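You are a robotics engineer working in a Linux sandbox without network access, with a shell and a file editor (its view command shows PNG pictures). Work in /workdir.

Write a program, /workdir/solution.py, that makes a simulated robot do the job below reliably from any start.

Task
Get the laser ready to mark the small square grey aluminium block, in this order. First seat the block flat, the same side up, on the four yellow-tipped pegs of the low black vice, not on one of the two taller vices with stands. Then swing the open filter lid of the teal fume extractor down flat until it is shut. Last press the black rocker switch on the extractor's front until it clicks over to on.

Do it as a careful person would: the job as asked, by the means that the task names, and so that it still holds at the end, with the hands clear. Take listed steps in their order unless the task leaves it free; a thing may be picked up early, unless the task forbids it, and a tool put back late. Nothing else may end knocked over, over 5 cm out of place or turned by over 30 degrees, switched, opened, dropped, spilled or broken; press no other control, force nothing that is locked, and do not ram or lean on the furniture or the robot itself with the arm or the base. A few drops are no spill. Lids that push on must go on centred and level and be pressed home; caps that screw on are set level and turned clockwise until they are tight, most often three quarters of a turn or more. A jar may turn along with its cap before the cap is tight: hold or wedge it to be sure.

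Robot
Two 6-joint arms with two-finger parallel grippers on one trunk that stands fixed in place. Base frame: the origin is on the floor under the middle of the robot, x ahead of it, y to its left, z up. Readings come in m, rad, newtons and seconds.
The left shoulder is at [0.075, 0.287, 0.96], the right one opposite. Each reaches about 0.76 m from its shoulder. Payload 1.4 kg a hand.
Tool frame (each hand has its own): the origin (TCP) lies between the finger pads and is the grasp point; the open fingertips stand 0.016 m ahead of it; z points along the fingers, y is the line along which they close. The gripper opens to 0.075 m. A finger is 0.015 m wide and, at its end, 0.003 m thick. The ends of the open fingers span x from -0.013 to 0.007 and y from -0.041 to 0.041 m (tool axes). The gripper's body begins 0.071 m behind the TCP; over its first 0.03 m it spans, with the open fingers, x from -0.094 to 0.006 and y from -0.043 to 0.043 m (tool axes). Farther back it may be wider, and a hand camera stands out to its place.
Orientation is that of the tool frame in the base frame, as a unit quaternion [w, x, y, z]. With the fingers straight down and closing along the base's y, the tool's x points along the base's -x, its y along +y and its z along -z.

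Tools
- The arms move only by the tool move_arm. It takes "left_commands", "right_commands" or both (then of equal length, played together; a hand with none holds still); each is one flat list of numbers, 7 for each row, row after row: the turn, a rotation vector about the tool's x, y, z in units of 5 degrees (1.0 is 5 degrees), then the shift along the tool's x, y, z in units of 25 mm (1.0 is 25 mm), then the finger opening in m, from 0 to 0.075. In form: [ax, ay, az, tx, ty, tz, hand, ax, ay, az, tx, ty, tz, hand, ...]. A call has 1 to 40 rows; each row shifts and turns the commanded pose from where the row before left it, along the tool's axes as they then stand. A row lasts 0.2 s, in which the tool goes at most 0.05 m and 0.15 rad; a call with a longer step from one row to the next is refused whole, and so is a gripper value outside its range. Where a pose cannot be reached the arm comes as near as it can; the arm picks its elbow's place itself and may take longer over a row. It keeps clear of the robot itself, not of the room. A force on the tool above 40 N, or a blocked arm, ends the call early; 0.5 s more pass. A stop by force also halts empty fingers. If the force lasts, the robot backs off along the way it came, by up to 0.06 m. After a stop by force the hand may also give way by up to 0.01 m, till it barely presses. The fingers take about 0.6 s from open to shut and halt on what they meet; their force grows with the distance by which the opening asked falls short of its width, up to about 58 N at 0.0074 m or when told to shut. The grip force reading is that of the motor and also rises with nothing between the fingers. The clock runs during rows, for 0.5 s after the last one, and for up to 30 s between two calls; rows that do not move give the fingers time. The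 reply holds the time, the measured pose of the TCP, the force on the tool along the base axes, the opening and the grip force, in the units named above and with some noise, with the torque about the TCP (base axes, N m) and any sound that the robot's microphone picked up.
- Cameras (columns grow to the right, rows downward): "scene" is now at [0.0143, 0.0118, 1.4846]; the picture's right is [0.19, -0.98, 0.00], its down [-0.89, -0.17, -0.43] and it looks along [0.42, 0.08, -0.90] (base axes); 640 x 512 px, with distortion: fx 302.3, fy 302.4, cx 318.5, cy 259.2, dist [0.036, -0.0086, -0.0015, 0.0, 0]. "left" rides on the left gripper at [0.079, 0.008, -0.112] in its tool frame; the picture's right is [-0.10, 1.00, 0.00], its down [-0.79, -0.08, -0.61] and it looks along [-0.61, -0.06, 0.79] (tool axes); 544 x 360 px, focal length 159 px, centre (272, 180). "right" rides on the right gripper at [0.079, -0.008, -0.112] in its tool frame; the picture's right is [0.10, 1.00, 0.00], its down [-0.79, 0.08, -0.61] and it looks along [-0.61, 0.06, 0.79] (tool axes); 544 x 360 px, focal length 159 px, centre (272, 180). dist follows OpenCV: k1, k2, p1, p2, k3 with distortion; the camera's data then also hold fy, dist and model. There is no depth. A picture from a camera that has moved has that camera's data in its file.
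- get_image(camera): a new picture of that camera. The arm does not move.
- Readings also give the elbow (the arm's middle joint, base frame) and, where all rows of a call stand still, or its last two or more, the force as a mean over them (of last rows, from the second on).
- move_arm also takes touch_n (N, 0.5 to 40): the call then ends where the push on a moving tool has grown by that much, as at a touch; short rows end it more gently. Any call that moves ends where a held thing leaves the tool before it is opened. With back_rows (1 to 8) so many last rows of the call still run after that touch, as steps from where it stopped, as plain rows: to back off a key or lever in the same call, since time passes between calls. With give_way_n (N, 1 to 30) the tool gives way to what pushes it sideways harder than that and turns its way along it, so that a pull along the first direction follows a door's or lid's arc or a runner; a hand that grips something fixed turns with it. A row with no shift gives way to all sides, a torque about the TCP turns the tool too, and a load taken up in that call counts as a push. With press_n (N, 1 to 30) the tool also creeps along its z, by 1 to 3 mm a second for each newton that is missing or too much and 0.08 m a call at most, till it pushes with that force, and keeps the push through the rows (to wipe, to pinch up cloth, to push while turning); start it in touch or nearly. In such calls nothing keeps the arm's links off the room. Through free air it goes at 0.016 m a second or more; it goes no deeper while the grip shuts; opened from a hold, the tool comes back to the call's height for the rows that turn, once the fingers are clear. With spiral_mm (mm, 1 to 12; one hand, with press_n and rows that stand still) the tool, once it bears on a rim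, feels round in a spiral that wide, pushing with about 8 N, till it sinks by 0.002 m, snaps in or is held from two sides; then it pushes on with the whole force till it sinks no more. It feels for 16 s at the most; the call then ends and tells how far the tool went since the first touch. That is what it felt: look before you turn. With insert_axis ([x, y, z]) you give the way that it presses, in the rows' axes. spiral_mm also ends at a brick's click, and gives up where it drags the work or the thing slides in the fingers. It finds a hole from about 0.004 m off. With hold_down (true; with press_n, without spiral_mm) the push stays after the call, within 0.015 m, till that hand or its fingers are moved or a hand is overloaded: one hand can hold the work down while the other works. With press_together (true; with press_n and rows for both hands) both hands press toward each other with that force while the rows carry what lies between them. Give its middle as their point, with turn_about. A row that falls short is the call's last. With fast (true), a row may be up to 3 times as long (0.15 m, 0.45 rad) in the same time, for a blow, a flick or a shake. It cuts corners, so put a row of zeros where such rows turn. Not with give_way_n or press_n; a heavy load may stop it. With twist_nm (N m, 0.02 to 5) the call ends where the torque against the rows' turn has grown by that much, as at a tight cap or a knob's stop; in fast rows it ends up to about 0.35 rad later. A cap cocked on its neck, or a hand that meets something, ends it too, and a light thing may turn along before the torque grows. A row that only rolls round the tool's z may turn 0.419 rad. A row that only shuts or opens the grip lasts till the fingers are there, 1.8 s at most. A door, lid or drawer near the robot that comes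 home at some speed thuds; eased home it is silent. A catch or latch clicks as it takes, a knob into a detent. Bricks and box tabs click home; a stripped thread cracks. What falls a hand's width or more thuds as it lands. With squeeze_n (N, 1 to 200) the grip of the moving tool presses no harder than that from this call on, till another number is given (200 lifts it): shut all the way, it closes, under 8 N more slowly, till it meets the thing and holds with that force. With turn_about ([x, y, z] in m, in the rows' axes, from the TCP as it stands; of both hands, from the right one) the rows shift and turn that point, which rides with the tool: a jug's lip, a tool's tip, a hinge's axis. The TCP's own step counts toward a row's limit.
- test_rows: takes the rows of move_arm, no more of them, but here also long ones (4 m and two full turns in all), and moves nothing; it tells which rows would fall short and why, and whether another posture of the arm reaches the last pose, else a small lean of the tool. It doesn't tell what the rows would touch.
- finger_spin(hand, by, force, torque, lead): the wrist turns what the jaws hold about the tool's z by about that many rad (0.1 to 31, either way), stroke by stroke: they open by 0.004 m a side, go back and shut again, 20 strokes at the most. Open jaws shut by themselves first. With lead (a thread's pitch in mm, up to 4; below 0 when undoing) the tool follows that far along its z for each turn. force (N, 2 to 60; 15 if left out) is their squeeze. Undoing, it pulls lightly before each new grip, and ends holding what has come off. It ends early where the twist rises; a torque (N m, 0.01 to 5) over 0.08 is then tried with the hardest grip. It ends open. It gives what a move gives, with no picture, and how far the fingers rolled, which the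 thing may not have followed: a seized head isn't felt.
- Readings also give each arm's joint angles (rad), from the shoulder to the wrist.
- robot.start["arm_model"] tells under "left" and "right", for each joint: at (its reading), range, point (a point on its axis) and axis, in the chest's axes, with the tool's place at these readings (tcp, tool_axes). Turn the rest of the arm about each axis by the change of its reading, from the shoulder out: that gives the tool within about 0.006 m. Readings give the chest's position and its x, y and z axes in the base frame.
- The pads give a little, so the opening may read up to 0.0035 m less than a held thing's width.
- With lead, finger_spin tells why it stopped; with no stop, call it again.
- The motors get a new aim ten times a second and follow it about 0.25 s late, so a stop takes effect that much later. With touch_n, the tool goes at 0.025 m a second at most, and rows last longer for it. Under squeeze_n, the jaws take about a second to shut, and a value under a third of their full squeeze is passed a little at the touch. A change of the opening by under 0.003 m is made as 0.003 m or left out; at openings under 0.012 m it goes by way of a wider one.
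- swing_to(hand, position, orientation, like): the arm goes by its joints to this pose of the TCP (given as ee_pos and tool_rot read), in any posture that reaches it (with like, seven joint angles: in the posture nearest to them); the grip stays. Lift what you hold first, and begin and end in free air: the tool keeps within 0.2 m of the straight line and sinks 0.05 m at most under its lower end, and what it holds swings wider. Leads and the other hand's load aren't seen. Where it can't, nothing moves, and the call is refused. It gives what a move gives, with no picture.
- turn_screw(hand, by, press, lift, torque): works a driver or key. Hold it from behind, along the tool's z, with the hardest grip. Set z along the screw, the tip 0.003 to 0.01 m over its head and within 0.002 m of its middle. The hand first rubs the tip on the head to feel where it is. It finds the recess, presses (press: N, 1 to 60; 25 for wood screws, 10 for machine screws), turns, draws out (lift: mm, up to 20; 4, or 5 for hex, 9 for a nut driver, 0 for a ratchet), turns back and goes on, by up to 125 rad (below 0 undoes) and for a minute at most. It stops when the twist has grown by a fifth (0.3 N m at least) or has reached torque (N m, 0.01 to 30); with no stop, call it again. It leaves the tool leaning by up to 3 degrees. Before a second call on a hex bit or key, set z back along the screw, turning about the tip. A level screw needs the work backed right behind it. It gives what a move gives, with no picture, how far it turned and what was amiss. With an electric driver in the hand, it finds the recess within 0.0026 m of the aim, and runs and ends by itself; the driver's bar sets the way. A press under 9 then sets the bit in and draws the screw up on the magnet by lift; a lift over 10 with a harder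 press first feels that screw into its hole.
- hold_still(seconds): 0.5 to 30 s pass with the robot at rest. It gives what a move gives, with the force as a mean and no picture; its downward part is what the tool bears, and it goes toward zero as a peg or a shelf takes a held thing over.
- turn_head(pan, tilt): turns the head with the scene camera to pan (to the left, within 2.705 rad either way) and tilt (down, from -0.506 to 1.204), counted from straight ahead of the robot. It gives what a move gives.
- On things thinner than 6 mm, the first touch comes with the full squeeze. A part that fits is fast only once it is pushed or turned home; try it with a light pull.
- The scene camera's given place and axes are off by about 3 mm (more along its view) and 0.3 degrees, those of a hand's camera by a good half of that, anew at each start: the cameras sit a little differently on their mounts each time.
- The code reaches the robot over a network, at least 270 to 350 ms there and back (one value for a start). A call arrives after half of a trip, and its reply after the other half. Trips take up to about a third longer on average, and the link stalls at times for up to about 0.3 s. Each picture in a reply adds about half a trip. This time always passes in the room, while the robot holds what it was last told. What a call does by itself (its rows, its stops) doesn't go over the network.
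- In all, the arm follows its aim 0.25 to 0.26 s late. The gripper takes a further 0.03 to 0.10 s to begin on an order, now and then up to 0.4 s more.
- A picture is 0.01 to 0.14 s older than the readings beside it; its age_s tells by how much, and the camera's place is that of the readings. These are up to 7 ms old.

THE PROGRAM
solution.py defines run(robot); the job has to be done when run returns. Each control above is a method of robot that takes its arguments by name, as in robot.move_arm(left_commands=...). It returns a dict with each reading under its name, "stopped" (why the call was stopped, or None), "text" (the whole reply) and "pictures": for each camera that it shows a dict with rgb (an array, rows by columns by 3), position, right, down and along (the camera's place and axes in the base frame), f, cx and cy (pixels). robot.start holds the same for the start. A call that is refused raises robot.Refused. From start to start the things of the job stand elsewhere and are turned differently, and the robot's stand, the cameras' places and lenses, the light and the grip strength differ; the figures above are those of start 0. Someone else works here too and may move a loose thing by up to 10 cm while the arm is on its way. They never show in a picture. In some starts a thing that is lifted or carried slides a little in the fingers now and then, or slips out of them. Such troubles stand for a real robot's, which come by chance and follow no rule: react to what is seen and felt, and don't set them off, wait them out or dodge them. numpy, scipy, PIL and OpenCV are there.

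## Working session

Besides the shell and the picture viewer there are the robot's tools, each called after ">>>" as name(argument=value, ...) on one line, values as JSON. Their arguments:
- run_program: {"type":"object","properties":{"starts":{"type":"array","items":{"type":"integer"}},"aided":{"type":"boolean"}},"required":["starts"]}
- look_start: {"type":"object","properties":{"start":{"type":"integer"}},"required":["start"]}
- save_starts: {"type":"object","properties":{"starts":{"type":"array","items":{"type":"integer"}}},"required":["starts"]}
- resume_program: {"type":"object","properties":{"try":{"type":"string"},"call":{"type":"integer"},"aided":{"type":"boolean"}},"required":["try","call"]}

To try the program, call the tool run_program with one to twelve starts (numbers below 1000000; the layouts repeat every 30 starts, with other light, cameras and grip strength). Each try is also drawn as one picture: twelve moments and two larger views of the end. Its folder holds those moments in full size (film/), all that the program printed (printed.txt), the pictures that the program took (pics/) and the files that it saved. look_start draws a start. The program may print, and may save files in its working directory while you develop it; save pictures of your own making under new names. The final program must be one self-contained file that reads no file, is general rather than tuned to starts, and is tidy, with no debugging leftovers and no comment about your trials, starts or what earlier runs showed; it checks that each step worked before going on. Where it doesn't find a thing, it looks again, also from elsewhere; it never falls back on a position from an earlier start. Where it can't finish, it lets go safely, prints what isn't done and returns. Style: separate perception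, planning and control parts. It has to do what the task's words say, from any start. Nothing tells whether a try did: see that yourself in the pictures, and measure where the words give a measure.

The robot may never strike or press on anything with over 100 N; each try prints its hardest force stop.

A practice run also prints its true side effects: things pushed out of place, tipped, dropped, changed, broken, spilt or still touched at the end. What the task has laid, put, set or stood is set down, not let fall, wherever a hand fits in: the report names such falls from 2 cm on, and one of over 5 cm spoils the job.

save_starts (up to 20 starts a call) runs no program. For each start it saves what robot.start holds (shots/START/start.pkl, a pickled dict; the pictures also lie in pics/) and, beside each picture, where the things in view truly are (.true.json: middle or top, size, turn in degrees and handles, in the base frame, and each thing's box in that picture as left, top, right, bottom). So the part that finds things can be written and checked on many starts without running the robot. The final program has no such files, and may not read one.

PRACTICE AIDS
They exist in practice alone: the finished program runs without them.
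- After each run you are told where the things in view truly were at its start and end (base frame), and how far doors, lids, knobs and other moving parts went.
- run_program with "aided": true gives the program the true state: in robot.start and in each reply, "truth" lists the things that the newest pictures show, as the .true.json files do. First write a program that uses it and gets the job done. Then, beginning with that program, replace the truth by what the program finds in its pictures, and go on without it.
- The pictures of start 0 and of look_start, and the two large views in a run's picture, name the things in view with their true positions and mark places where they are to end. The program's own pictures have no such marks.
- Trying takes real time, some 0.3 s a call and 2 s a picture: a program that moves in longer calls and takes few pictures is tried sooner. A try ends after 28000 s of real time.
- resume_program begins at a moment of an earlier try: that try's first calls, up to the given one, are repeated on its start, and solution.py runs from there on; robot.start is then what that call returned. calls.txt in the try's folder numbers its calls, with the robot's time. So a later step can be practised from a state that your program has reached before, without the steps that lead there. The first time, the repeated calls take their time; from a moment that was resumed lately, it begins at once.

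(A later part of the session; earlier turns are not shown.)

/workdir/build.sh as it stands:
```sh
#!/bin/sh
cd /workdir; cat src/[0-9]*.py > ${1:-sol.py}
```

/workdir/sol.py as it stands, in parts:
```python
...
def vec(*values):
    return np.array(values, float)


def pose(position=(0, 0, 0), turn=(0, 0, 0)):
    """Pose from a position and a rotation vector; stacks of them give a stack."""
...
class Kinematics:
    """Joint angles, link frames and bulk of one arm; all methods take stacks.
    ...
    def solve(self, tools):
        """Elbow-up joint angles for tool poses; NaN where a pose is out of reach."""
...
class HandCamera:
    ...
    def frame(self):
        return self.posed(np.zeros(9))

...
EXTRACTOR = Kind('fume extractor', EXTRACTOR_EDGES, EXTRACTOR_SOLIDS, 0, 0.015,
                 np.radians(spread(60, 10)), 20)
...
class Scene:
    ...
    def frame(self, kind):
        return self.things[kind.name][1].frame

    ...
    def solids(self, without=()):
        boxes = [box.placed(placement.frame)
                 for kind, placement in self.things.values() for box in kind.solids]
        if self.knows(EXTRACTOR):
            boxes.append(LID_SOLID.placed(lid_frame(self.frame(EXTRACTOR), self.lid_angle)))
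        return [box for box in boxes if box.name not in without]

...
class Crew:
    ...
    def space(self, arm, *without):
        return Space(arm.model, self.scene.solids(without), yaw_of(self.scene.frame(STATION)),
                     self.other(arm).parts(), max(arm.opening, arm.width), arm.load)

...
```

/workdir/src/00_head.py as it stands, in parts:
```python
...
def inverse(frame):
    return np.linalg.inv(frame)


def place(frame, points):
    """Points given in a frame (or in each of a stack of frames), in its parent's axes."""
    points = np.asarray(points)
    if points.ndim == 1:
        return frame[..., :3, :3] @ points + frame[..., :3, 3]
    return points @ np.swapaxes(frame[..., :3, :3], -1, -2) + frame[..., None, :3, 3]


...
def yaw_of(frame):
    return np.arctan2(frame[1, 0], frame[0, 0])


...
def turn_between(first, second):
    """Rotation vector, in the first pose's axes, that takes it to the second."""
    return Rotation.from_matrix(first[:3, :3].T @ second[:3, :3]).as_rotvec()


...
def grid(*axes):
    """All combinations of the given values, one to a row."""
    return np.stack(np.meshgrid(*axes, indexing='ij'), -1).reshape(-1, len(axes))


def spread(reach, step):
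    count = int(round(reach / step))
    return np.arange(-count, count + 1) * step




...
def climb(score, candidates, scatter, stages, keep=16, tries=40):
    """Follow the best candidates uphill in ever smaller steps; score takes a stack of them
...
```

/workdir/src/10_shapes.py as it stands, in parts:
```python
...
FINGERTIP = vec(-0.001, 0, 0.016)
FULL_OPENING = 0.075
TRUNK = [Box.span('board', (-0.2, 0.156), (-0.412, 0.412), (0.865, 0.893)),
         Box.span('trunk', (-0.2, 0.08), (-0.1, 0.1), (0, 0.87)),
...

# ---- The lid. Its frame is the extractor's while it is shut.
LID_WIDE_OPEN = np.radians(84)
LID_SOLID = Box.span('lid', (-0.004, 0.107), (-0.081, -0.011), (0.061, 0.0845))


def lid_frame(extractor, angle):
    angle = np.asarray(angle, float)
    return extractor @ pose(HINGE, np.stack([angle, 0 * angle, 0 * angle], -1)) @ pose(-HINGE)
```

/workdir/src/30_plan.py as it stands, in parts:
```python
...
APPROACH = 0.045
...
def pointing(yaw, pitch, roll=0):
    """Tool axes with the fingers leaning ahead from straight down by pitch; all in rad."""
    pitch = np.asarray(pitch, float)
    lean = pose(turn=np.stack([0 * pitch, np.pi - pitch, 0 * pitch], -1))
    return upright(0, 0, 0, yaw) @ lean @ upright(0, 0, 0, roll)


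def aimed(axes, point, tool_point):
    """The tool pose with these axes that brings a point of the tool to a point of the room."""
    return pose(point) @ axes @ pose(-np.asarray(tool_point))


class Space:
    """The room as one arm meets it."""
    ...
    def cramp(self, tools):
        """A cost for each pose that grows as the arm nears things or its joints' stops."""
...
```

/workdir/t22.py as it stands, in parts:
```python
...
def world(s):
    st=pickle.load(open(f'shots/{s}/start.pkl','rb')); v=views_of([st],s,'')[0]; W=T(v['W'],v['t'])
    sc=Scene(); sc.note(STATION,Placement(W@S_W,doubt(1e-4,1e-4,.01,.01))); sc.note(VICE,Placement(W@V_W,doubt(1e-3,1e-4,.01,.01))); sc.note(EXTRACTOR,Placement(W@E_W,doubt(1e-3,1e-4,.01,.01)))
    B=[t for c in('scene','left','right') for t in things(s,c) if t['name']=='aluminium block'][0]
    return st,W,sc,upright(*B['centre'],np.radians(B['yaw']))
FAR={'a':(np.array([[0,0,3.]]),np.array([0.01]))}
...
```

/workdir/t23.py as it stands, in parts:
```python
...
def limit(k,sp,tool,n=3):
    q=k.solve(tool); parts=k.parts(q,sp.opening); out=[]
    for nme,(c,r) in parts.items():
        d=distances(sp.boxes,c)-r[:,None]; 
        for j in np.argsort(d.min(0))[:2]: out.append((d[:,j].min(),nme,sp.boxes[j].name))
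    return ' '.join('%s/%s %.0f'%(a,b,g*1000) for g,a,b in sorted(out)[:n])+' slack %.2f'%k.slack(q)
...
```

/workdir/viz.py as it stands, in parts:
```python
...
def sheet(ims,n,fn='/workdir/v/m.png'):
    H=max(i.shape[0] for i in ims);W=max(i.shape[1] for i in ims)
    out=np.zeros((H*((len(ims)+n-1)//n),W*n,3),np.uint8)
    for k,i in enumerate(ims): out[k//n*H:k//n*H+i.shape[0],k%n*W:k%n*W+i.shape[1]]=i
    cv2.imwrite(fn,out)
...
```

```bash
cd /workdir; ./build.sh; cat > t30.py <<'E'
import pickle, numpy as np, glob, sys
from sol import *
np.set_printoptions(precision=1, suppress=True, linewidth=200)
R=[]
for run in sorted(glob.glob('runs/*/log.pkl')):
    log=pickle.load(open(run,'rb'))
    if 'arm_model' not in log[0]: continue
    for h in ('left','right'):
        k=Kinematics(h,log[0])
        def rd(r):
            w,x,y,z=r[h+'_tool_rot']; return pose(r[h+'_ee_pos'],Rotation.from_quat([x,y,z,w]).as_rotvec())
        J=lambda r:np.delete(vec(*r[h+'_joint angles']),2)
        aim=rd(log[0]); q=J(log[0]); qa=k.solve(aim)
        for i,r in enumerate(log[1:],1):
            if r.get('tool')!='move_arm' or h+'_commands' not in r['args']: continue
            rows=np.reshape(r['args'][h+'_commands'],(-1,7)); path=[qa]
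            for row in rows:
                aim=aim@pose(row[3:6]*0.025,row[:3]*np.radians(5)); path.append(k.solve(aim))
            if r['stopped']: aim=rd(r); q=J(r); qa=k.solve(aim); continue
            qa=path[-1]; q2=J(r); P=np.array(path)
            # direction of last significant motion of the aim
            d=np.zeros(6)
            for j in range(6):
                for p in P[::-1]:
                    if abs(qa[j]-p[j])>0.012: d[j]=np.sign(qa[j]-p[j]); break
            R.append((run[5:8],i,h,len(rows),(q2-q)*1000,(qa-q2)*1000,d,r[h+'_opening'],r[h+'_finger_force'],q2))
            q=q2
for j in range(6):
    print('joint',j+1)
    for run in sorted(set((r[0],r[2]) for r in R)):
        rr=[r for r in R if (r[0],r[2])==run and r[8]<20 and np.abs(r[5]).max()<25]
        up=[r[5][j] for r in rr if r[4][j]>3 and r[6][j]>=0]; dn=[r[5][j] for r in rr if r[4][j]<-3 and r[6][j]<=0]
        if len(up)+len(dn)>8: print('  ',run,'up',np.percentile(up,[15,50,85]) if up else '',len(up),'dn',np.percentile(dn,[15,50,85]) if dn else '',len(dn))
for r in R:
    if r[0]=='010' and 13<=r[1]<=44: print(r[1],r[3],'dq',r[4],'lag',r[5])
E
python t30.py
```

```text
joint 1
   ('008', 'left') up [-0.5  4.3  9.1] 4 dn [-4.2 -2.1 -0.1] 5
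   ('009', 'left') up [-0.1  1.9  4.3] 5 dn [-5.3 -1.9 -1.1] 4
   ('010', 'left') up [0.4 3.7 6.8] 5 dn [-2.3 -2.1 -1.3] 5
joint 2
   ('008', 'left') up [ 5.8  8.4 10.5] 5 dn [-13.1  -4.8   0.2] 4
   ('009', 'left') up [3.9 5.9 7.1] 10 dn [-9.7 -6.8 -2.1] 7
   ('010', 'left') up [ 8.  10.3 10.5] 7 dn [-8.9 -7.1 -6.1] 4
joint 3
   ('009', 'left') up [-0.9  0.1  5.7] 11 dn [-15.2 -11.1  -7.4] 4
joint 4
   ('008', 'left') up [-4.1  5.7 10.7] 3 dn [-7.2 -1.8  0.1] 7
   ('009', 'left') up [-2.8  4.5 14.4] 9 dn [-8.  -0.8  5.7] 9
   ('010', 'left') up [ 3.3  8.7 11.5] 4 dn [-8.1 -6.5 -3.8] 7
joint 5
joint 6
   ('008', 'left') up [2.4 4.9 7.5] 3 dn [-5.2 -2.9 -2. ] 7
   ('009', 'left') up [1.5 3.5 6.4] 7 dn [-7.5 -5.6 -4.2] 4
13 3 dq [  12.  173.    2. -169.   49.   12.] lag [  8.3  11.3 -16.8  -3.9  13.4   8.9]
15 5 dq [  16.  106.    0. -107.   24.   13.] lag [ -1.7   9.3 -11.4  -2.8  -0.5   1.5]
16 1 dq [ -2.  11. -17.   0.  -1.  -2.] lag [-1.3  7.6 -5.7 -5.7 -0.   5. ]
17 1 dq [-2.  0.  0.  0.  0.  7.] lag [ 1.   5.9 -0.1 -8.5  0.5  1.4]
19 1 dq [ 0.  0.  3. -8.  0.  0.] lag [-1.9  2.9  6.  -4.  -1.6 -1.3]
20 1 dq [-3.  0. 11.  0.  0. -2.] lag [-1.8  0.   1.2  0.6 -3.8 -2.1]
21 1 dq [ 2. -2.  0.  5. -2.  0.] lag [-3.7 -0.9 -3.7  0.1 -3.9 -2.9]
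22 5 dq [ -4.  82. -11. -79.   3.  -2.] lag [ -0.5  10.3  -1.8 -11.3  -6.3  -0.9]
23 1 dq [  0.  11.   2. -15.  -1.   0.] lag [ 2.6 10.5 -1.9 -7.7 -7.8  1.1]
24 1 dq [4. 0. 0. 0. 0. 0.] lag [ 1.8 10.7 -2.  -4.1 -9.2  3.2]
26 3 dq [ 1.  1. -2.  0. -2.  0.] lag [ 0.8  9.7  0.  -4.1 -7.2  3.2]
27 5 dq [   0. -183.    0.  204.    2.    0.] lag [ -4.1 -14.    1.4  -2.7  -9.4  -7.5]
28 11 dq [ 356.  -54. -260.  319.  209.  246.] lag [ 1.4 -0.5 -5.3 -5.7  2.3  0.3]
30 2 dq [ 2. 19. -3.  0.  2. 11.] lag [  6.1   3.6 -13.  -16.2   5.8   5.4]
31 1 dq [ 7.  4. -9. -5.  5. 10.] lag [  3.8   3.7 -11.7 -21.7   4.3   0.6]
33 3 dq [  2.  15.  14. -59.   0.  -1.] lag [  3.5   4.6   0.5 -16.   10.8   0.5]
35 2 dq [  0. -22. -16.  97.   2.   5.] lag [ -1.4 -19.7 -16.9   2.6   2.3  -0.4]
37 2 dq [ -4.  -4.  -3. -29.  -2.   0.] lag [ -0.6  -7.7  -2.9 -22.2   5.1  -3.2]
38 1 dq [  2.   0.  10. -32.   2.  -2.] lag [ -1.8   4.3   1.  -15.    5.9  -4.1]
39 1 dq [-3. 11.  5.  2.  0.  0.] lag [ 0.   5.4  0.  -9.8  6.8 -4.9]
41 2 dq [ -4.  14.   7. -28.  -2.  -3.] lag [ 1.  11.1  4.2 -9.2  4.8 -5.9]
43 3 dq [ 0.  3.  0.  0.  2. -2.] lag [ 1.   8.1  4.2 -9.2  2.8 -3.9]
44 5 dq [  14. -145.   -5.  154.    5.    9.] lag [  3.7 -10.1   1.2   7.3   6.3   4.8]
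```

```bash
cd /workdir; cat >> t30.py <<'E'
print()
for scale in (0,0.5,0.75,1,1.25):
    f=np.array([3,7,6,6,5,4.])*scale
    E=[];key=None
    for r in R:
        if (r[0],r[2])!=key: key=(r[0],r[2]); b=np.zeros(6); last=np.zeros(6)
        dq,lag=r[4],r[5]
        way=np.sign(dq)*(np.abs(dq)>2.5)
        pred=b+f*way if scale else last
        if r[3]<=5 and np.abs(lag).max()<25: E.append(np.where(way!=0,lag-pred,np.nan))
        b=np.where(way!=0,lag-f*way,np.clip(b,lag-f,lag+f)); last=lag
    E=np.array(E); print(scale,np.sqrt(np.nanmean(E**2,0)),np.nanmedian(np.abs(E),0),len(E))
E
python t30.py | tail -6
```

```text
0 [3.5 9.2 8.7 9.8 6.3 6.7] [1.8 4.1 4.9 5.4 3.6 4.3] 59
0.5 [3.  6.9 6.4 8.7 5.1 5. ] [2.  4.1 4.7 5.4 3.  3. ] 59
0.75 [3.1 6.2 5.8 8.7 5.2 4.3] [2.  4.  4.8 5.4 3.9 3.5] 59
1 [3.4 6.  5.7 9.1 5.8 3.9] [2.4 3.1 3.9 5.8 4.7 2.9] 59
1.25 [4.  6.3 6.3 9.8 6.6 3.9] [2.9 3.1 3.9 5.8 5.1 3.3] 59
```

```bash
cd /workdir; ls runs/004_start0/pics | head -80; ls runs/005_start0/pics | wc -l; ls runs/006_start15/pics | wc -l; cat ov.py viz.py fits.py t22.py t23.py; cat shots/0/pics/*scene.true.json | head -80
```

```text
000_left.json
000_left.png
000_right.json
000_right.png
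000_scene.json
000_scene.png
005_scene.json
005_scene.png
48
108
# helper: posed views from logged runs (pose by station match), overlay of solids
from dv import *
def posed(run,i,S=None):
    d=glob.glob(f'runs/{int(run):03d}_*')[0]; log=pickle.load(open(d+'/log.pkl','rb')); F={f[0]:f for f in pickle.load(open(d+'/fits.pkl','rb'))}
    (c,p),=log[int(i)]['pictures'].items(); st=[Fr for e,Fr,s in F[str(i)][3] if len(e[0])==len(STATION_EDGES.points) or len(e[0])>600][0]
    C=inverse(st)   # camera in station frame
    return dict(id=f'{run}:{i}',cam=c,rgb=p['rgb'],R=C[:3,:3],p=C[:3,3],fx=p['f'],fy=p.get('fy',p['f']),cx=p['cx'],cy=p['cy'],dist=np.array(p.get('dist',[0]*5),float))
def solid_edges(boxes): return [e for b in boxes for e in viz.box_edges(b.frame[:3,3],2*b.half,R=b.frame[:3,:3])]
import viz
if __name__=='__main__':
    E=solid_edges([b for b in FURNITURE if b.name in('locker','locker handle','tray','tray clamp')])
    ims=[draw(posed(r,i),E,s=3,centre=np.array([-0.02,0.24,0.1]),size=(230,210),gamma=0.55) for r,i in[(8,12),(8,14),(8,43),(8,39)]]
    sheet(ims,2)
from sfm_data import *
def load_posed():
    V=load_all(); R,p,*_=pickle.load(open('/workdir/sfm.pkl','rb'))
    if os.path.exists('/workdir/sfm_align.pkl'):
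        s,A,t=pickle.load(open('/workdir/sfm_align.pkl','rb')); R=A@R; p=s*p@A.T+t
    for v,a,b in zip(V,R,p): v['R0'],v['p0']=v['R'],v['p']; v['R'],v['p']=a,b
    return V
def box_edges(c,size,yaw=0,R=None):
    R=Rz(yaw) if R is None else R
    P=np.array([[x,y,z] for x in(-1,1) for y in(-1,1) for z in(-1,1)])*np.array(size)/2@R.T+c
    return [(P[i],P[j]) for i in range(8) for j in range(i+1,8) if bin(i^j).count('1')==1]
def aabb(lo,hi): lo=np.array(lo);hi=np.array(hi); return box_edges((lo+hi)/2,hi-lo)
def circle(c,r,n=24):
    P=[np.array(c)+r*np.array([np.cos(a),np.sin(a),0]) for a in np.linspace(0,2*np.pi,n+1)]; return list(zip(P[:-1],P[1:]))
def draw(v,edges,s=3,centre=None,size=(160,160),gamma=0.7,pts=(),grid=False,flip=True):
    H,W=v['rgb'].shape[:2]
    if centre is None: x0,y0,size=0,0,(W,H)
    else:
        c=proj(v,centre)[0][0] if len(centre)==3 else centre; x0=int(c[0]-size[0]/2); y0=int(c[1]-size[1]/2)
    sg=-1 if(v['cam']!='scene' and flip) else 1
    ox=(size[0]*s-1)/2-sg*s*(x0+(size[0]-1)/2); oy=(size[1]*s-1)/2-sg*s*(y0+(size[1]-1)/2)
    im=cv2.warpAffine((255*(v['rgb'][...,::-1]/255.)**gamma).astype(np.uint8),np.array([[sg*s,0,ox],[0,sg*s,oy]],float),(int(size[0]*s),int(size[1]*s)),flags=cv2.INTER_CUBIC)
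    T=lambda u:np.clip(u*sg*s+[ox,oy],-1e4,1e4)
    for e in edges:
        col=e[2] if len(e)>2 else (255,0,255)
        u,z=proj(v,np.linspace(e[0],e[1],12)); u=(T(u)*16).astype(int)
        for k in range(11):
            if z[k]>0.02 and z[k+1]>0.02: cv2.line(im,tuple(u[k]),tuple(u[k+1]),col,1,cv2.LINE_AA,4)
    for P in pts:
        u,z=proj(v,P[:3])
        if z[0]>0.02: cv2.circle(im,tuple((T(u[0])*16).astype(int)),32,(0,0,255),-1,cv2.LINE_AA,4)
    if grid:
        for x in range(-(-x0//grid)*grid,x0+size[0],grid):
            X=int(T(np.array([x,0]))[0]); cv2.line(im,(X,0),(X,8),(0,255,255)); cv2.putText(im,str(x),(X-12,20),0,0.38,(0,255,255))
            for y in range(-(-y0//grid)*grid,y0+size[1],grid): cv2.drawMarker(im,tuple(T(np.array([x,y])).astype(int)),(0,255,255),cv2.MARKER_CROSS,5)
        for y in range(-(-y0//grid)*grid,y0+size[1],grid):
            Y=int(T(np.array([0,y]))[1]); cv2.putText(im,str(y),(2,Y+4),0,0.38,(0,255,255))
    cv2.putText(im,v['id'],(4,im.shape[0]-6),0,0.5,(0,255,0)); return im
def sheet(ims,n,fn='/workdir/v/m.png'):
    H=max(i.shape[0] for i in ims);W=max(i.shape[1] for i in ims)
    out=np.zeros((H*((len(ims)+n-1)//n),W*n,3),np.uint8)
    for k,i in enumerate(ims): out[k//n*H:k//n*H+i.shape[0],k%n*W:k%n*W+i.shape[1]]=i
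    cv2.imwrite(fn,out)
def tri(V,obs):
    A=np.zeros((3,3));b=np.zeros(3)
    for i,u in obs.items():
        v=V[i]; d=v['R']@np.r_[norm(v,u)[0],1]; d/=np.linalg.norm(d); P=(np.eye(3)-np.outer(d,d))*(0.15 if v['cam']=='scene' else 1); A+=P; b+=P@v['p']
    X=np.linalg.solve(A,b); return X,[round(float(np.linalg.norm(proj(V[i],X)[0][0]-u)),1) for i,u in obs.items()]
# fits.py RUN idx.. [-s scale] [-c w,h (crop about fingertips)] [-n cols] [-r raw]
from dv import *
import sys
a=sys.argv[1:]; opt={'-s':'1.5','-c':None,'-n':'2','-r':'0'}
for k in list(opt):
    if k in a: i=a.index(k); opt[k]=a[i+1]; del a[i:i+2]
ims=[]; args=[]
run=None
for x in a:
    if ':' in x: run,x=x.split(':')
    elif run is None: run=x; continue
    args.append((run,x))
for run,i in args:
    d=glob.glob(f'runs/{int(run):03d}_*')[0]; log=pickle.load(open(d+'/log.pkl','rb')); F={f[0]:f for f in pickle.load(open(d+'/fits.pkl','rb'))}
    (c,p),=log[int(i)]['pictures'].items(); w=View(p); w.id=run+':'+i; w.cam=c; items=[]
    if i in F and opt['-r']=='0': w.clear=F[i][2]; items=[(Edges(*e),Fr) for e,Fr,s in F[i][3]]
    crop=None
    if opt['-c']:
        v=list(map(int,opt['-c'].split(','))); crop=((272,150) if len(v)==2 else v[2:],v[:2])
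    ims.append(overlay(w,items,float(opt['-s']),crop))
sheet(ims,min(len(ims),int(opt['-n'])))
from dv import *
def things(s,c): return json.load(open(f'shots/{s}/pics/000_{c}.true.json'))['things']
np.set_printoptions(linewidth=220,precision=1,suppress=True)
def world(s):
    st=pickle.load(open(f'shots/{s}/start.pkl','rb')); v=views_of([st],s,'')[0]; W=T(v['W'],v['t'])
    sc=Scene(); sc.note(STATION,Placement(W@S_W,doubt(1e-4,1e-4,.01,.01))); sc.note(VICE,Placement(W@V_W,doubt(1e-3,1e-4,.01,.01))); sc.note(EXTRACTOR,Placement(W@E_W,doubt(1e-3,1e-4,.01,.01)))
    B=[t for c in('scene','left','right') for t in things(s,c) if t['name']=='aluminium block'][0]
    return st,W,sc,upright(*B['centre'],np.radians(B['yaw']))
FAR={'a':(np.array([[0,0,3.]]),np.array([0.01]))}
if __name__=='__main__':
  for s in [0,1,2,4,9,14,28,27]:
    st,W,sc,B=world(s); k=Kinematics('left',st)
    pitches=np.radians(np.arange(0,66,5)); sides=np.arange(4)[:,None]
    def cramp(frame,op): return sum(Space(k,sc.solids(),FAR,op).cramp(backed_off(grip_pose(frame,sides,pitches),w)) for w in(0,.025,.05))
    seat=sc.frame(VICE)@pose((0,0,.01))
    print('start',s,'block W',(inverse(W)@B)[:2,3]*1000,'yaw %.0f'%np.degrees(yaw_of(inverse(W)@B)))
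    print('  seat ',cramp(seat,.056).min(0).clip(0,999),cramp(seat,.056).argmin(0))
    c=np.min([cramp(B,o)+12*np.exp(-(o/2-.02)/.004) for o in(.048,.052,.058,.064)],0)
    for i in range(4):
        if np.isfinite(c[i]).any(): print('  side %4.0f'%np.degrees(wrapped(yaw_of(inverse(W)@B)+i*np.pi/2)),c[i].clip(0,999))
from t22 import *
names=None
def limit(k,sp,tool,n=3):
    q=k.solve(tool); parts=k.parts(q,sp.opening); out=[]
    for nme,(c,r) in parts.items():
        d=distances(sp.boxes,c)-r[:,None]; 
        for j in np.argsort(d.min(0))[:2]: out.append((d[:,j].min(),nme,sp.boxes[j].name))
    return ' '.join('%s/%s %.0f'%(a,b,g*1000) for g,a,b in sorted(out)[:n])+' slack %.2f'%k.slack(q)
if __name__=='__main__':
  for s in range(30):
    st,W,sc,B=world(s); k=Kinematics('left',st); BW=inverse(W)@B
    side,turn,pitch,off=grid(np.arange(4),np.radians(spread(20,5)),np.radians(np.arange(10,76,5)),(0,.005,.01,.014)).T
    yaw=yaw_of(B)+side*np.pi/2+turn
    pts=origin(B)+np.c_[-off*np.cos(yaw),-off*np.sin(yaw),0*off+GRIP_RISE]
    tools=aimed(pointing(yaw,pitch),pts,GRIP_POINT)
    sp=Space(k,sc.solids(),FAR,0.058)
    c=sp.cramp(tools); 
    res=[]
    for m in ((turn==0)&(off==0),turn==0,off>=0):
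        i=np.where(m,c+np.abs(turn)*3+off*100,np.inf).argmin(); res.append('%6.1f y%4.0f t%3.0f p%2.0f o%2.0f'%(min(c[i],999),np.degrees(wrapped(yaw[i]-yaw_of(W))),np.degrees(turn[i]),np.degrees(pitch[i]),off[i]*1000))
    print('%2d'%s,BW[:2,3]*1000,'%3.0f'%np.degrees(wrapped(yaw_of(BW),np.pi/2)),'|'.join(res),limit(k,sp,tools[i]))
{"time_s": 0.0, "things": [{"name": "aluminium block", "centre": [0.358, 0.334, 0.76], "size": [0.04, 0.04, 0.02], "yaw": 75.0, "tilt": 0, "foot_top_z": [0.75, 0.77], "box": [217, 231, 237, 251]}, {"name": "flat peg vice pegs", "top": [0.42, 0.224, 0.824], "size": [0.032, 0.032], "yaw": -90.0}, {"name": "extractor filter lid", "centre": [0.57, -0.251, 0.854], "handles": [[0.525, -0.24, 0.873]], "moves": "turns", "axis": [1.0, -0.09, 0.0], "pivot": [0.62, -0.252, 0.822], "now": 80.0, "shut_open": [0.0, 88.0]}, {"name": "extractor switch", "centre": [0.526, -0.163, 0.804], "handles": [[0.523, -0.163, 0.804]], "moves": "turns", "axis": [0.09, 1.0, 0.0], "pivot": [0.529, -0.163, 0.805], "now": -12.0, "shut_open": [-12.0, 12.0]}, {"name": "lens cap", "centre": [0.472, 0.129, 1.09], "size": [0.097, 0.097, 0.01], "yaw": -90.0, "tilt": 180, "foot_top_z": [1.085, 1.095]}, {"name": "flat peg vice screw", "centre": [0.42, 0.177, 0.802], "handles": [[0.42, 0.176, 0.802]], "moves": "turns", "axis": [0.0, 1.0, 0.0], "pivot": [0.42, 0.18, 0.802], "now": 0.0, "shut_open": [0.0, 360.0]}, {"name": "key strap", "centre": [0.494, -0.297, 1.098], "corners": [[0.527, -0.29, 1.171], [0.512, -0.276, 1.111], [0.461, -0.353, 1.087], [0.461, -0.353, 1.087]], "top_z": 1.171}, {"name": "flat peg vice jaw", "centre": [0.42, 0.204, 0.811], "moves": "slides", "axis": [0.0, -1.0, 0.0], "now": -0.0, "shut_open": [-0.018, 0.002]}, {"name": "mouse menu button", "centre": [0.433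, -0.154, 0.775], "handles": [[0.429, -0.154, 0.778]], "moves": "slides", "axis": [0.0, 0.0, -1.0], "now": -0.0, "shut_open": [0.0, 0.001], "box": [407, 238, 414, 254]}, {"name": "mouse click button", "centre": [0.436, -0.177, 0.775], "handles": [[0.432, -0.178, 0.778]], "moves": "slides", "axis": [0.0, 0.0, -1.0], "now": -0.0, "shut_open": [0.0, 0.001], "box": [416, 240, 424, 255]}, {"name": "flat peg vice", "centre": [0.42, 0.222, 0.811], "size": [0.076, 0.056, 0.054], "yaw": -90.0, "tilt": 0, "foot_top_z": [0.784, 0.838], "box": [256, 204, 272, 231]}, {"name": "laser key", "centre": [0.472, -0.35, 1.113], "handles": [[0.466, -0.35, 1.113]], "moves": "turns", "axis": [1.0, 0.0, 0.0], "pivot": [0.492, -0.35, 1.113], "now": -0.0, "shut_open": [0.0, 90.0]}, {"name": "wireless mouse", "centre": [0.453, -0.164, 0.767], "size": [0.058, 0.099, 0.034], "yaw": -83.0, "tilt": 0, "foot_top_z": [0.75, 0.784], "box": [402, 226, 425, 259]}, {"name": "wooden stick", "centre": [0.439, -0.082, 0.753], "size": [0.012, 0.152, 0.006], "yaw": -90.0, "tilt": 9, "foot_top_z": [0.749, 0.757], "box": [376, 223, 386, 268]}, {"name": "long hex key", "centre": [0.454, -0.097, 0.752], "size": [0.023, 0.084, 0.005], "yaw": -90.0, "tilt": 0, "foot_top_z": [0.749, 0.754], "box": [383, 226, 391, 253]}, {"name": "white backing tile", "centre": [0.492, 0.156, 0.78], "size": [0.211, 0.308, 0.01], "yaw": -90.0, "tilt": 0, "foot_top_z": [0.775, 0.784], "box": [250, 169, 347, 263]}]}
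```

View /workdir/start0/pics/000_scene.png

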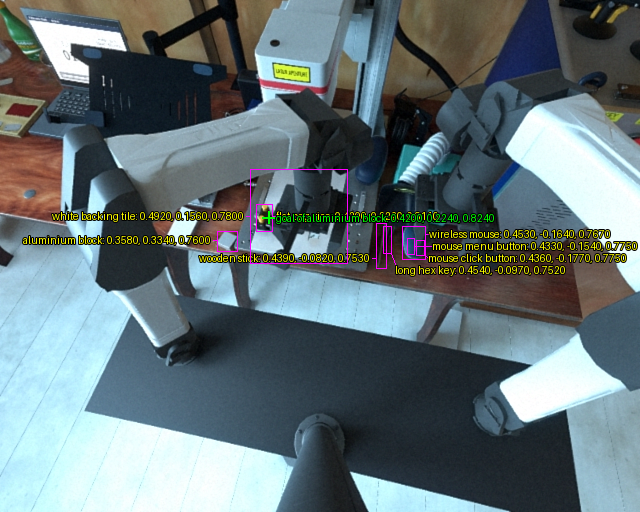

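```bash
cd /workdir; cat dv.py; ls runs/005_start0/pics/*.png | xargs -n1 basename | tr '\n' ' '; echo; ls runs/006_start15/pics/*.png | xargs -n1 basename | tr '\n' ' '; echo; cat runs/006_start15/calls.txt | cut -c1-100 | head -30; tail -30 runs/006_start15/printed.txt | cut -c1-220
```

```text
from viz import *
import sol
from sol import *
START=pickle.load(open('/workdir/shots/0/start.pkl','rb'))
KIN={h:Kinematics(h,START) for h in('left','right')}
DIRS=grid(*[(-1,0,1)]*3); DIRS=DIRS[DIRS.any(1)]; DIRS=DIRS/np.linalg.norm(DIRS,axis=1,keepdims=True)
def T(R,p):
    M=np.eye(4); M[:3,:3]=R; M[:3,3]=p; return M
def mkview(v):
    """View with given (erroneous) pose in base frame; .true = SfM pose in base; .world = W->base"""
    W=T(v['W'],v['t']); G=W@T(v.get('R0',v['R']),v.get('p0',v['p']))
    pic=dict(rgb=v['rgb'],position=G[:3,3],right=G[:3,0],down=G[:3,1],along=G[:3,2],f=v['fx'],fy=v['fy'],cx=v['cx'],cy=v['cy'],dist=v['dist'])
    w=View(pic); w.world=W; w.true=W@T(v['R'],v['p']); w.id=v['id']; w.cam=v['cam']; w.v=v
    w.q={h:np.delete(v['q'][h],2) for h in KIN}
    for h in KIN:
        for n,(c,r) in KIN[h].parts(w.q[h],v['op'][h]).items():
            own=h==v['cam']
            if own and n=='camera': continue
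            w.blank(place(inverse(w.frame),(c[:,None]+DIRS*(r[:,None,None]+(0.001 if own else 0.01))).reshape(-1,3)))
    return w
S_W=upright(0.492,0.156,0.75,0); E_W=upright(0.529,-0.163,0.75,np.radians(-5)); V_W=upright(0.42,0.224,0.838,0)
def overlay(w,items,s=2,crop=None,reach=3,gamma=0.75):
    """items: (edges, frame in camera axes)"""
    im=np.clip(w.rgb*0.8,0,1)**gamma*255; im=im*np.where(w.clear[...,None]>0,1,0.6); im=cv2.resize(im[...,::-1].astype(np.uint8),None,fx=s,fy=s,interpolation=cv2.INTER_CUBIC)
    for it in items:
        e,F=it[:2]
        px,out,wt=(a[0] for a in w.trace(e,F[None])); f,_,wt2,st=w.find_steps(e,F,reach)
        for p,a,b,g in zip(px,wt,st,f):
            if a>0: cv2.circle(im,tuple((((p+0.5)*s-0.5)*16).astype(int)),20,(255,0,255) if b>0.3 else (0,0,255),-1,cv2.LINE_AA,4)
    if crop is not None:
        c,sz=crop; c=(np.array(c)*s).astype(int); im=cv2.getRectSubPix(im,(int(sz[0]*s),int(sz[1]*s)),tuple(map(float,c)))
    if getattr(w,'cam','scene')!='scene': im=im[::-1,::-1].copy()
    cv2.putText(im,getattr(w,'id',''),(4,14),0,0.5,(0,255,0)); return im
000_left.png 000_right.png 000_scene.png 005_scene.png 007_left.png 009_left.png 012_left.png 014_left.png 016_left.png 017_scene.png 019_left.png 021_left.png 022_scene.png 024_left.png 028_right.png 030_right.png 033_right.png 035_right.png 036_scene.png 038_right.png 039_scene.png 041_right.png 042_scene.png 044_right.png 
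000_left.png 000_right.png 000_scene.png 005_scene.png 007_scene.png 009_scene.png 011_scene.png 014_left.png 017_left.png 019_left.png 021_left.png 024_left.png 026_left.png 028_left.png 031_left.png 033_left.png 035_left.png 038_left.png 040_left.png 042_left.png 045_left.png 047_left.png 049_left.png 052_left.png 054_left.png 056_left.png 059_left.png 062_left.png 064_left.png 067_left.png 069_left.png 073_right.png 075_right.png 078_right.png 080_right.png 083_right.png 085_right.png 087_right.png 090_right.png 092_right.png 095_right.png 097_right.png 099_right.png 102_right.png 104_right.png 106_right.png 109_right.png 111_right.png 113_right.png 116_right.png 118_right.png 120_right.png 123_right.png 125_right.png 
1 2.5 s move_arm
2 5.9 s move_arm
3 7.5 s turn_head
4 7.8 s get_image
5 9.5 s turn_head
6 10.0 s get_image
7 12.0 s turn_head
8 12.3 s get_image
9 14.1 s turn_head
10 14.4 s get_image
11 16.1 s turn_head
12 18.0 s move_arm
13 18.3 s get_image
14 20.1 s move_arm
15 20.4 s get_image
16 22.4 s move_arm
17 22.7 s get_image
18 24.3 s move_arm
19 24.6 s get_image
20 26.4 s move_arm
21 26.7 s get_image
22 28.3 s move_arm
23 28.6 s get_image
24 30.2 s move_arm
25 30.6 s get_image
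26 32.8 s move_arm
27 33.1 s get_image
28 34.8 s move_arm
29 35.2 s get_image
30 37.2 s move_arm
48  left cmd [0.44  0.14  0.865] err [ 0.4 -1.4  1.2] rot [-0.2 -0.4  0.1] F [-4.3, 0.0, 0.4] op 0.0751 q [0.337, 0.187, 0.0, 2.34, -0.246, 1.363, -0.178] None []
50  left cmd [0.44  0.14  0.865] err [-2.8  5.9 -1. ] rot [-0.3  0.7  1.2] F [-9.0, 3.8, -1.1] op 0.0751 q [0.354, 0.396, 0.0, 1.829, 0.522, 1.391, -0.374] None []
52  left cmd [0.44  0.21  0.865] err [-0.8 -0.   0.5] rot [-0.3 -0.3 -0.3] F [-2.4, 1.5, 0.1] op 0.0751 q [0.391, 0.284, 0.0, 2.044, 0.379, 2.14, 0.871] None []
54  left cmd [0.45 0.05 0.9 ] err [-22.8  18.6 -20. ] rot [1.9 3.9 1. ] F [-25.9, 16.4, -4.2] op 0.0751 q [0.501, 0.246, 0.0, 2.133, -0.016, 1.363, -0.169] None []
56  left cmd [ 0.48 -0.03  0.9 ] err [-55.6 101.  -25.5] rot [-0.6  1.8  1.5] F [-0.5, 1.2, -0.6] op 0.0751 q [0.501, 0.257, 0.0, 2.128, 0.007, 1.374, -0.166] stopped in row 2 (left hand): the arm was blocked; the comman
58  left cmd [0.35 0.05 0.95] err [ 0.3 -1.3 -5.8] rot [ 0.3  0.1 -0.1] F [0.9, 0.0, -4.2] op 0.0751 q [0.768, -0.042, 0.0, 2.164, 0.253, 1.74, 0.169] None []
60  left cmd [0.22 0.4  1.  ] err [ 0.4 -3.6 -2.7] rot [-0.5 -0.9  0.1] F [-2.3, -1.2, -3.1] op 0.0751 q [-0.452, -0.183, 0.0, 1.92, 1.395, 1.557, -0.45] None []
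61  right cmd [ 0.28 -0.4   1.  ] err [ 0.8 -1.1 -0.1] rot [-0.   0.6  0.1] F [1.9, -0.9, 2.5] op 0.0751 q [-0.639, -0.592, 0.0, 2.29, 0.777, 1.14, -0.49] None []
63  right cmd [ 0.3  -0.3   1.05] err [ 0.6 -2.5 -1.1] rot [ 0.   0.6 -0.6] F [2.0, 0.7, 3.6] op 0.0751 q [-0.328, -0.789, 0.0, 2.32, 0.686, 1.007, -0.379] None []
65  right cmd [ 0.3  -0.15  1.05] err [-0.9 -4.1 -6.1] rot [-0.4  0.6 -0.2] F [-0.8, -2.7, -1.0] op 0.0751 q [0.569, -0.712, 0.0, 2.346, 0.473, 1.613, 0.024] None []
67  right cmd [ 0.35 -0.1   0.95] err [-0.8 -3.1 -2.9] rot [ 0.1  0.3 -0.6] F [-2.5, -2.2, -0.9] op 0.0751 q [0.538, -0.183, 0.0, 2.276, 0.279, 1.401, -0.166] None []
69  right cmd [ 0.4  -0.1   0.92] err [ 1.2 -2.6 -0.8] rot [ 0.6  0.  -0.2] F [-3.1, -5.1, -0.3] op 0.0751 q [0.672, 0.201, 0.0, 1.923, 0.553, 2.107, 0.81] None []
71  right cmd [ 0.35 -0.25  0.95] err [ 3.7  0.5 -1.4] rot [ 0.1 -0.1 -0.1] F [1.2, 1.5, 0.0] op 0.0751 q [0.199, -0.199, 0.0, 2.169, 0.654, 1.669, 0.175] None []
73  right cmd [ 0.42 -0.25  0.88] err [-2.8 -1.3 -1.1] rot [-0.1  0.3 -0.1] F [-5.7, 0.3, 0.6] op 0.0751 q [0.155, 0.131, 0.0, 2.142, 0.356, 1.649, 0.136] None []
75  right cmd [ 0.42 -0.25  0.86] err [ 0.8 -0.7 -4. ] rot [-0.3  0.6 -0.4] F [5.3, 1.3, -1.3] op 0.0751 q [0.073, 0.073, 0.0, 2.443, -0.129, 1.384, -0.194] None []
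77  right cmd [ 0.42 -0.23  0.86] err [ 0.6 -2.1 -1.1] rot [0.4 0.  0.2] F [-0.9, -1.9, 0.9] op 0.0751 q [0.332, 0.12, 0.0, 2.356, 0.003, 2.026, 0.52] None []
79  right cmd [ 0.45 -0.24  0.92] err [-0.6 -0.6 -7.5] rot [-0.1  0.7 -0.3] F [-4.1, 0.0, -2.4] op 0.0751 q [0.194, 0.044, 0.0, 2.21, 0.124, 1.71, 0.141] None []
81  right cmd [ 0.5  -0.26  0.92] err [ 1.  -0.2 -0.6] rot [-0.1 -0.5 -0.4] F [-5.9, -0.2, -0.9] op 0.0 q [0.113, 0.195, 0.0, 2.021, 0.134, 1.656, 0.084] None []
83  right cmd [ 0.53 -0.27  0.92] err [1.4 1.  0.6] rot [-0.3 -0.7 -0.2] F [-8.3, 0.0, -1.4] op 0.0 q [0.075, 0.469, 0.0, 1.524, 0.614, 1.614, 0.065] None []
85  right cmd [ 0.57 -0.27  0.93] err [0.9 0.2 2.1] rot [-0.3 -0.9 -0.3] F [-9.7, -0.4, -1.6] op 0.0 q [0.066, 0.625, 0.0, 1.237, 0.74, 1.611, 0.061] None []
87  right cmd [ 0.6  -0.27  0.95] err [ 0.2  0.8 -0.2] rot [-0.2 -0.6 -0.4] F [-4.2, -0.1, -1.8] op 0.0 q [0.065, 0.789, 0.0, 0.89, 0.93, 1.611, 0.058] None []
89  right cmd [ 0.53 -0.27  0.93] err [15.4 29.  12.5] rot [ 2.3 -4.2  5.3] F [12.1, 8.4, 2.4] op 0.0 q [0.021, 0.412, 0.0, 1.599, 0.536, 1.499, 1.005] None []
91  right cmd [ 0.53 -0.27  0.93] err [ 1.3 -3.7 -6. ] rot [-0.1  0.8 -0.8] F [7.9, 1.3, -0.8] op 0.0 q [0.176, 0.29, 0.0, 1.934, 0.157, 1.703, -0.911] None []
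93  right cmd [ 0.5  -0.26  0.88] err [27.6  6.9 24.9] rot [ 1.3 -7.   0.4] F [6.7, 1.4, 3.0] op 0.0 q [0.117, 0.269, 0.0, 2.068, -0.099, 1.641, 0.084] None []
95  right cmd [ 0.5  -0.25  0.84] err [29.3 20.8 33.3] rot [ 3.6 -7.9  2.4] F [1.7, 4.0, 4.8] op 0.0 q [0.159, 0.349, 0.0, 2.124, -0.257, 1.625, 0.117] None []
97  right cmd [ 0.5  -0.24  0.83] err [26.1 13.7 34.3] rot [ 2.9 -7.4  1.7] F [0.4, 2.4, 7.7] op 0.0 q [0.113, 0.368, 0.0, 2.138, -0.279, 1.421, -0.098] None []
99  right cmd [ 0.5  -0.24  0.83] err [28.8 13.5 32.1] rot [ 3.  -8.   1.3] F [-4.9, 1.9, 5.9] op 0.0 q [0.099, 0.435, 0.0, 1.923, 0.054, 1.337, -0.276] None []
101  right cmd [ 0.5  -0.26  0.85] err [11.9 33.8 14.5] rot [ 5.1 -3.3  6.4] F [1.5, 4.9, 1.6] op 0.0 q [0.213, 0.335, 0.0, 2.365, -0.644, 1.77, 0.211] None []
103  right cmd [ 0.49 -0.26  0.86] err [ 2.3 -2.4 -2.2] rot [ 0.2  0.1 -0.8] F [2.2, 0.3, -1.3] op 0.0 q [0.251, 0.337, 0.0, 2.461, -0.686, 1.799, -0.909] None []
105  right cmd [ 0.49 -0.26  0.86] err [3.2 0.  1.9] rot [-0.4 -0.4 -0.1] F [-0.6, 1.2, -0.6] op 0.0 q [-0.002, 0.319, 0.0, 2.527, -0.759, 1.574, 1.218] None []
```

```bash
cd /workdir; python - <<'E'
import cv2, numpy as np
from viz import sheet
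ims=[]
for n in ['073','080','083','085','090','092']:
    im=cv2.imread(f'runs/006_start15/pics/{n}_right.png')[::-1,::-1]
    im=(255*(im/255.)**0.7).astype(np.uint8)[60:300,110:430]
    im=cv2.resize(im,None,fx=1.7,fy=1.7,interpolation=cv2.INTER_CUBIC); cv2.putText(im,n,(4,14),0,0.5,(0,255,0)); ims.append(im)
sheet(ims,3)
E
```

```text
(no output)
```

View /workdir/v/m.png

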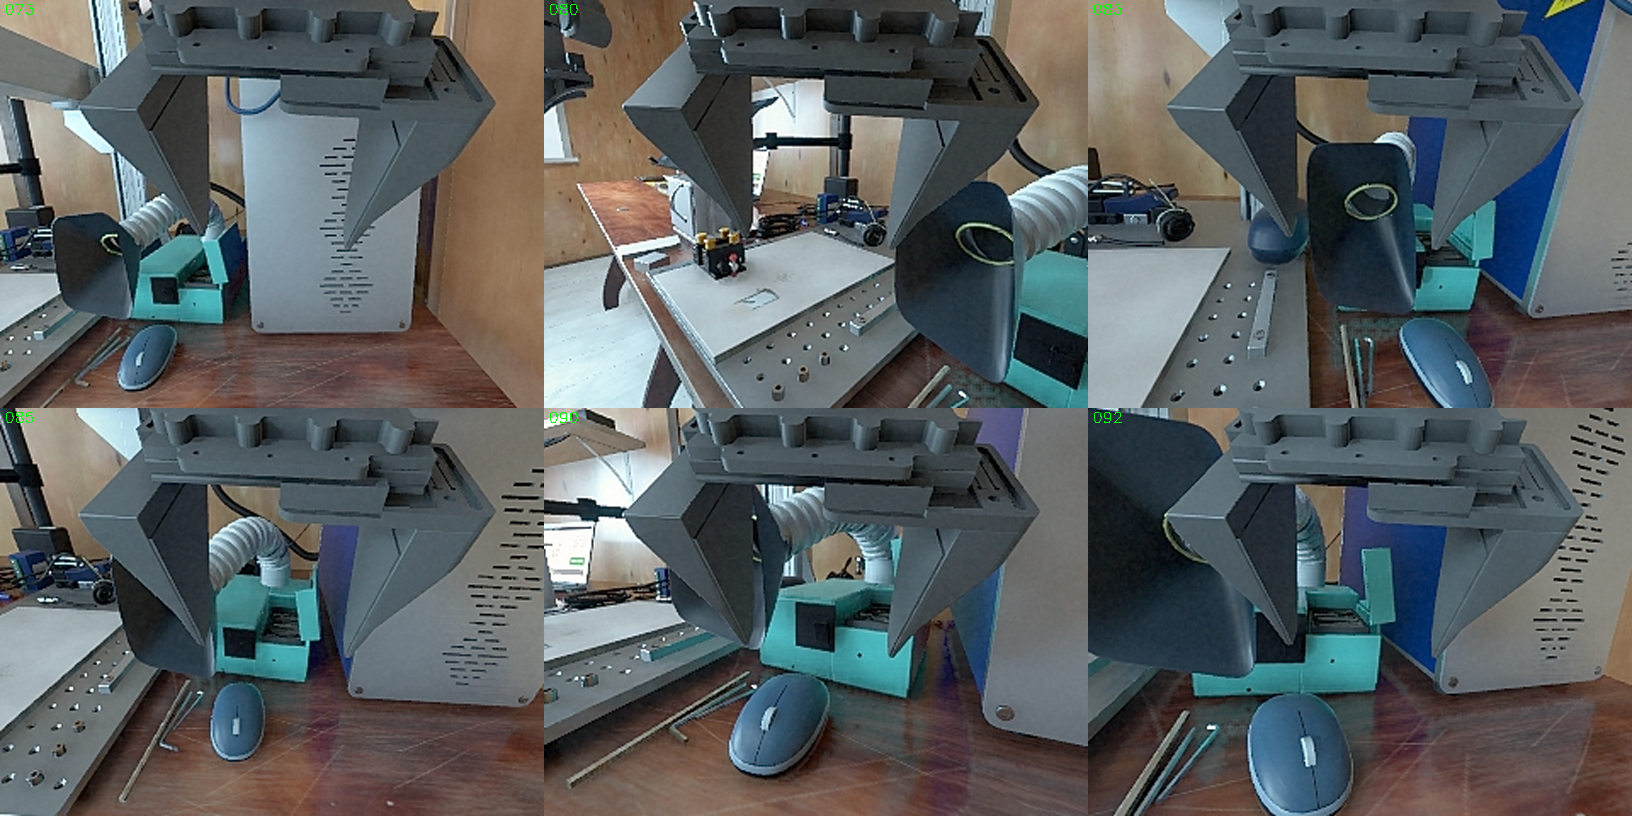

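```bash
cd /workdir; cat >> src/30_plan.py <<'E'


# tools: poses that bring the shut fingertips to some points. Its cost is that of cramp.
Push = namedtuple('Push', 'cost axes')


def best_push(legs, direction, weight):
    """Tool axes with which shut fingers have room at each leg, a pair of a space and a point for
    their tips, and on the way in. weight is how much it counts that they push stiffly."""
    def merit(rows, _):
        axes = pointing(*rows.T)
        tools = [(space, aimed(axes, point, FINGERTIP)) for space, point in legs]
        tools += [(tools[0][0], tools[0][1] @ pose((0, 0, -back))) for back in (0.02, APPROACH)]
        askew = 1 - axes[:, :3, :3] @ STIFFEST @ direction
        return -(sum(space.cramp(tool) for space, tool in tools) + weight * askew)

    candidates = grid(legs[0][0].heading + np.radians(spread(45, 15)), np.radians(np.arange(0, 91, 15)),
                      np.radians(spread(120, 20)))
    summits, merits = climb(merit, candidates, np.diag([0.1, 0.1, 0.15]), range(5), 8, 30)
    return Push(-merits[0], pointing(*summits[0]))
E
python - <<'E'
import re
p='/workdir/src/10_shapes.py'; s=open(p).read()
s=s.replace("FULL_OPENING = 0.075\n","STIFFEST = vec(0.235, 0, 0.972)  # a push this way goes through the wrist, which is soft\nFULL_OPENING = 0.075\n")
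s=s.replace("]\n\n\n\n\n# ---- The lid.","]\nROCKER_TOP = vec(-0.007, -0.0005, 0.0615)\n\n# ---- The lid.")
s=s.replace("LID_WIDE_OPEN = np.radians(84)\n","LID_WIDE_OPEN = np.radians(84)\nLID_GRIP = vec(0.016, -0.026, 0.0845)\n")
open(p,'w').write(s)
p='/workdir/src/00_head.py'; s=open(p).read()
s=s.replace("step\n\n\n\n\nDRAWS","step\n\n\nDRAWS")
open(p,'w').write(s)
E
./build.sh; cat > t31.py <<'E'
from t23 import *
import sys,time
def show(ax,W):
    a=(inverse(W)@ax)[:3,:3]; z=a[:,2]; yaw=np.arctan2(z[1],z[0]); pitch=np.arccos(-z[2]); r=turn_between(pointing(yaw,pitch),inverse(W)@ax)
    return 'y%4.0f p%3.0f r%4.0f'%tuple(np.degrees([yaw,pitch,r[2]]))
for s in map(int,sys.argv[1:]):
    st,W,sc,B=world(s); E=sc.frame(EXTRACTOR)
    for h in('right','left'):
        k=Kinematics(h,st); legs=[]; t=time.time()
        for a in np.radians([84,56,28,0]):
            sc.lid_angle=a; legs.append((Space(k,sc.solids(),yaw_of(W),FAR,0.,None),place(lid_frame(E,a),LID_GRIP+(0,0,0.012))))
        p=best_push(legs,vec(0,0,-1),20)
        print(s,h,'lid %.1f'%p.cost,show(p.axes,W),'|',' | '.join(limit(k,sp,aimed(p.axes,pt,FINGERTIP),2) for sp,pt in legs[::3]) if np.isfinite(p.cost) else '')
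        pt=place(E,ROCKER_TOP-(0.004,0,0)); sp=legs[-1][0]
        p=best_push([(sp,pt)],E[:3,0],40)
        print(s,h,'sw  %.1f'%p.cost,show(p.axes,W),'|',limit(k,sp,aimed(p.axes,pt,FINGERTIP),5) if np.isfinite(p.cost) else '','t %.1f'%(time.time()-t))
E
python t31.py 0 1 2 3 14 28 15 9
```

```text
0 right lid 15.8 y   4 p 73 r  -2 | thumb/control box 4 palm/control box 6 slack 0.59 | finger/extractor 5 thumb/extractor 5 slack 0.51
0 right sw  5.1 y  -7 p 69 r  91 | finger/lid 9 thumb/lid 9 finger/hood 9 thumb/hood 10 palm/mouse 15 slack 0.28 t 0.8
0 left lid 51.0 y -24 p 82 r  71 | finger/lid -3 thumb/lid -3 slack 0.45 | palm/hood -3 finger/hood 5 slack 0.82
0 left sw  4.5 y  -6 p 72 r  91 | finger/lid 9 thumb/lid 9 finger/extractor 10 palm/mouse 11 thumb/extractor 11 slack 0.65 t 0.6
1 right lid 15.8 y   4 p 73 r  -2 | thumb/control box 4 palm/control box 6 slack 0.69 | finger/extractor 5 thumb/extractor 5 slack 0.62
1 right sw  4.7 y  -6 p 71 r  91 | finger/lid 8 thumb/lid 9 finger/extractor 10 thumb/extractor 11 palm/mouse 12 slack 0.32 t 0.8
1 left lid 1361.9 y -38 p 80 r  24 | finger/lid -8 camera/hood -7 slack 0.47 | palm/hood -20 motor/hood -15 slack 0.88
1 left sw  4.5 y  -5 p 72 r  92 | finger/lid 8 thumb/lid 9 finger/extractor 10 palm/mouse 11 thumb/extractor 11 slack 0.54 t 0.6
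2 right lid 15.8 y   4 p 73 r  -2 | thumb/control box 4 palm/control box 6 slack 0.69 | finger/extractor 5 thumb/extractor 5 slack 0.62
2 right sw  4.7 y  -6 p 71 r  91 | finger/lid 8 thumb/lid 9 finger/extractor 10 thumb/extractor 11 palm/mouse 12 slack 0.32 t 0.8
2 left lid 1361.9 y -38 p 80 r  24 | finger/lid -8 camera/hood -7 slack 0.47 | palm/hood -20 motor/hood -15 slack 0.88
2 left sw  4.5 y  -5 p 72 r  92 | finger/lid 8 thumb/lid 9 finger/extractor 10 palm/mouse 11 thumb/extractor 11 slack 0.54 t 0.6
3 right lid 15.8 y   4 p 73 r  -2 | thumb/control box 4 palm/control box 6 slack 0.59 | finger/extractor 5 thumb/extractor 5 slack 0.47
3 right sw  5.5 y  -6 p 67 r  96 | finger/lid 8 thumb/lid 9 finger/extractor 10 thumb/hood 10 palm/mouse 16 slack 0.25 t 0.8
3 left lid 2124.7 y -40 p 85 r   9 | finger/lid -8 thumb/lid -3 slack 0.45 | palm/hood -21 motor/hood -17 slack 0.78
3 left sw  5.4 y -10 p 72 r  92 | thumb/hood 7 finger/hood 7 finger/lid 9 thumb/lid 10 palm/mouse 11 slack 0.45 t 0.7
14 right lid 49.5 y -30 p 56 r  41 | finger/lid -4 finger/control box -3 slack 0.14 | palm/hood -5 palm/hood -5 slack 0.17
14 right sw  23.2 y   1 p 34 r  89 | finger/lid 6 thumb/lid 8 finger/extractor 8 thumb/extractor 10 palm/hood 10 slack 0.14 t 0.8
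14 left lid inf y -45 p  0 r-120 | 
14 left sw  inf y -45 p  0 r-120 |  t 0.0
28 right lid 18.0 y   9 p 73 r  -7 | thumb/control box 3 palm/control box 4 slack 0.29 | finger/extractor 5 thumb/extractor 5 slack 0.10
28 right sw  10.5 y  19 p 58 r 142 | finger/lid 8 finger/extractor 9 thumb/lid 9 thumb/extractor 10 palm/mouse 11 slack 0.20 t 0.8
28 left lid inf y -45 p  0 r-120 | 
28 left sw  inf y -45 p  0 r-120 |  t 0.0
15 right lid 15.8 y   4 p 73 r  -2 | thumb/control box 4 palm/control box 6 slack 0.59 | finger/extractor 5 thumb/extractor 5 slack 0.47
15 right sw  5.5 y  -6 p 67 r  96 | finger/lid 8 thumb/lid 9 finger/extractor 10 thumb/hood 10 palm/mouse 16 slack 0.25 t 0.9
15 left lid 2125.5 y -40 p 84 r   7 | finger/lid -8 thumb/lid -3 slack 0.46 | palm/hood -20 motor/hood -19 slack 0.81
15 left sw  5.4 y -10 p 73 r  85 | finger/hood 6 thumb/hood 8 finger/lid 9 thumb/lid 9 palm/mouse 10 slack 0.45 t 0.7
9 right lid 15.8 y   4 p 73 r  -2 | thumb/control box 4 palm/control box 6 slack 0.69 | finger/extractor 5 thumb/extractor 5 slack 0.59
9 right sw  4.8 y  -5 p 70 r  94 | finger/lid 8 thumb/lid 9 finger/extractor 10 thumb/hood 11 palm/mouse 12 slack 0.31 t 0.9
9 left lid inf y -45 p  0 r-120 | 
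9 left sw  18.3 y -18 p 76 r  83 | finger/hood -3 thumb/hood 1 palm/mouse 5 palm/hood 5 finger/lid 10 slack 0.45 t 0.3
```

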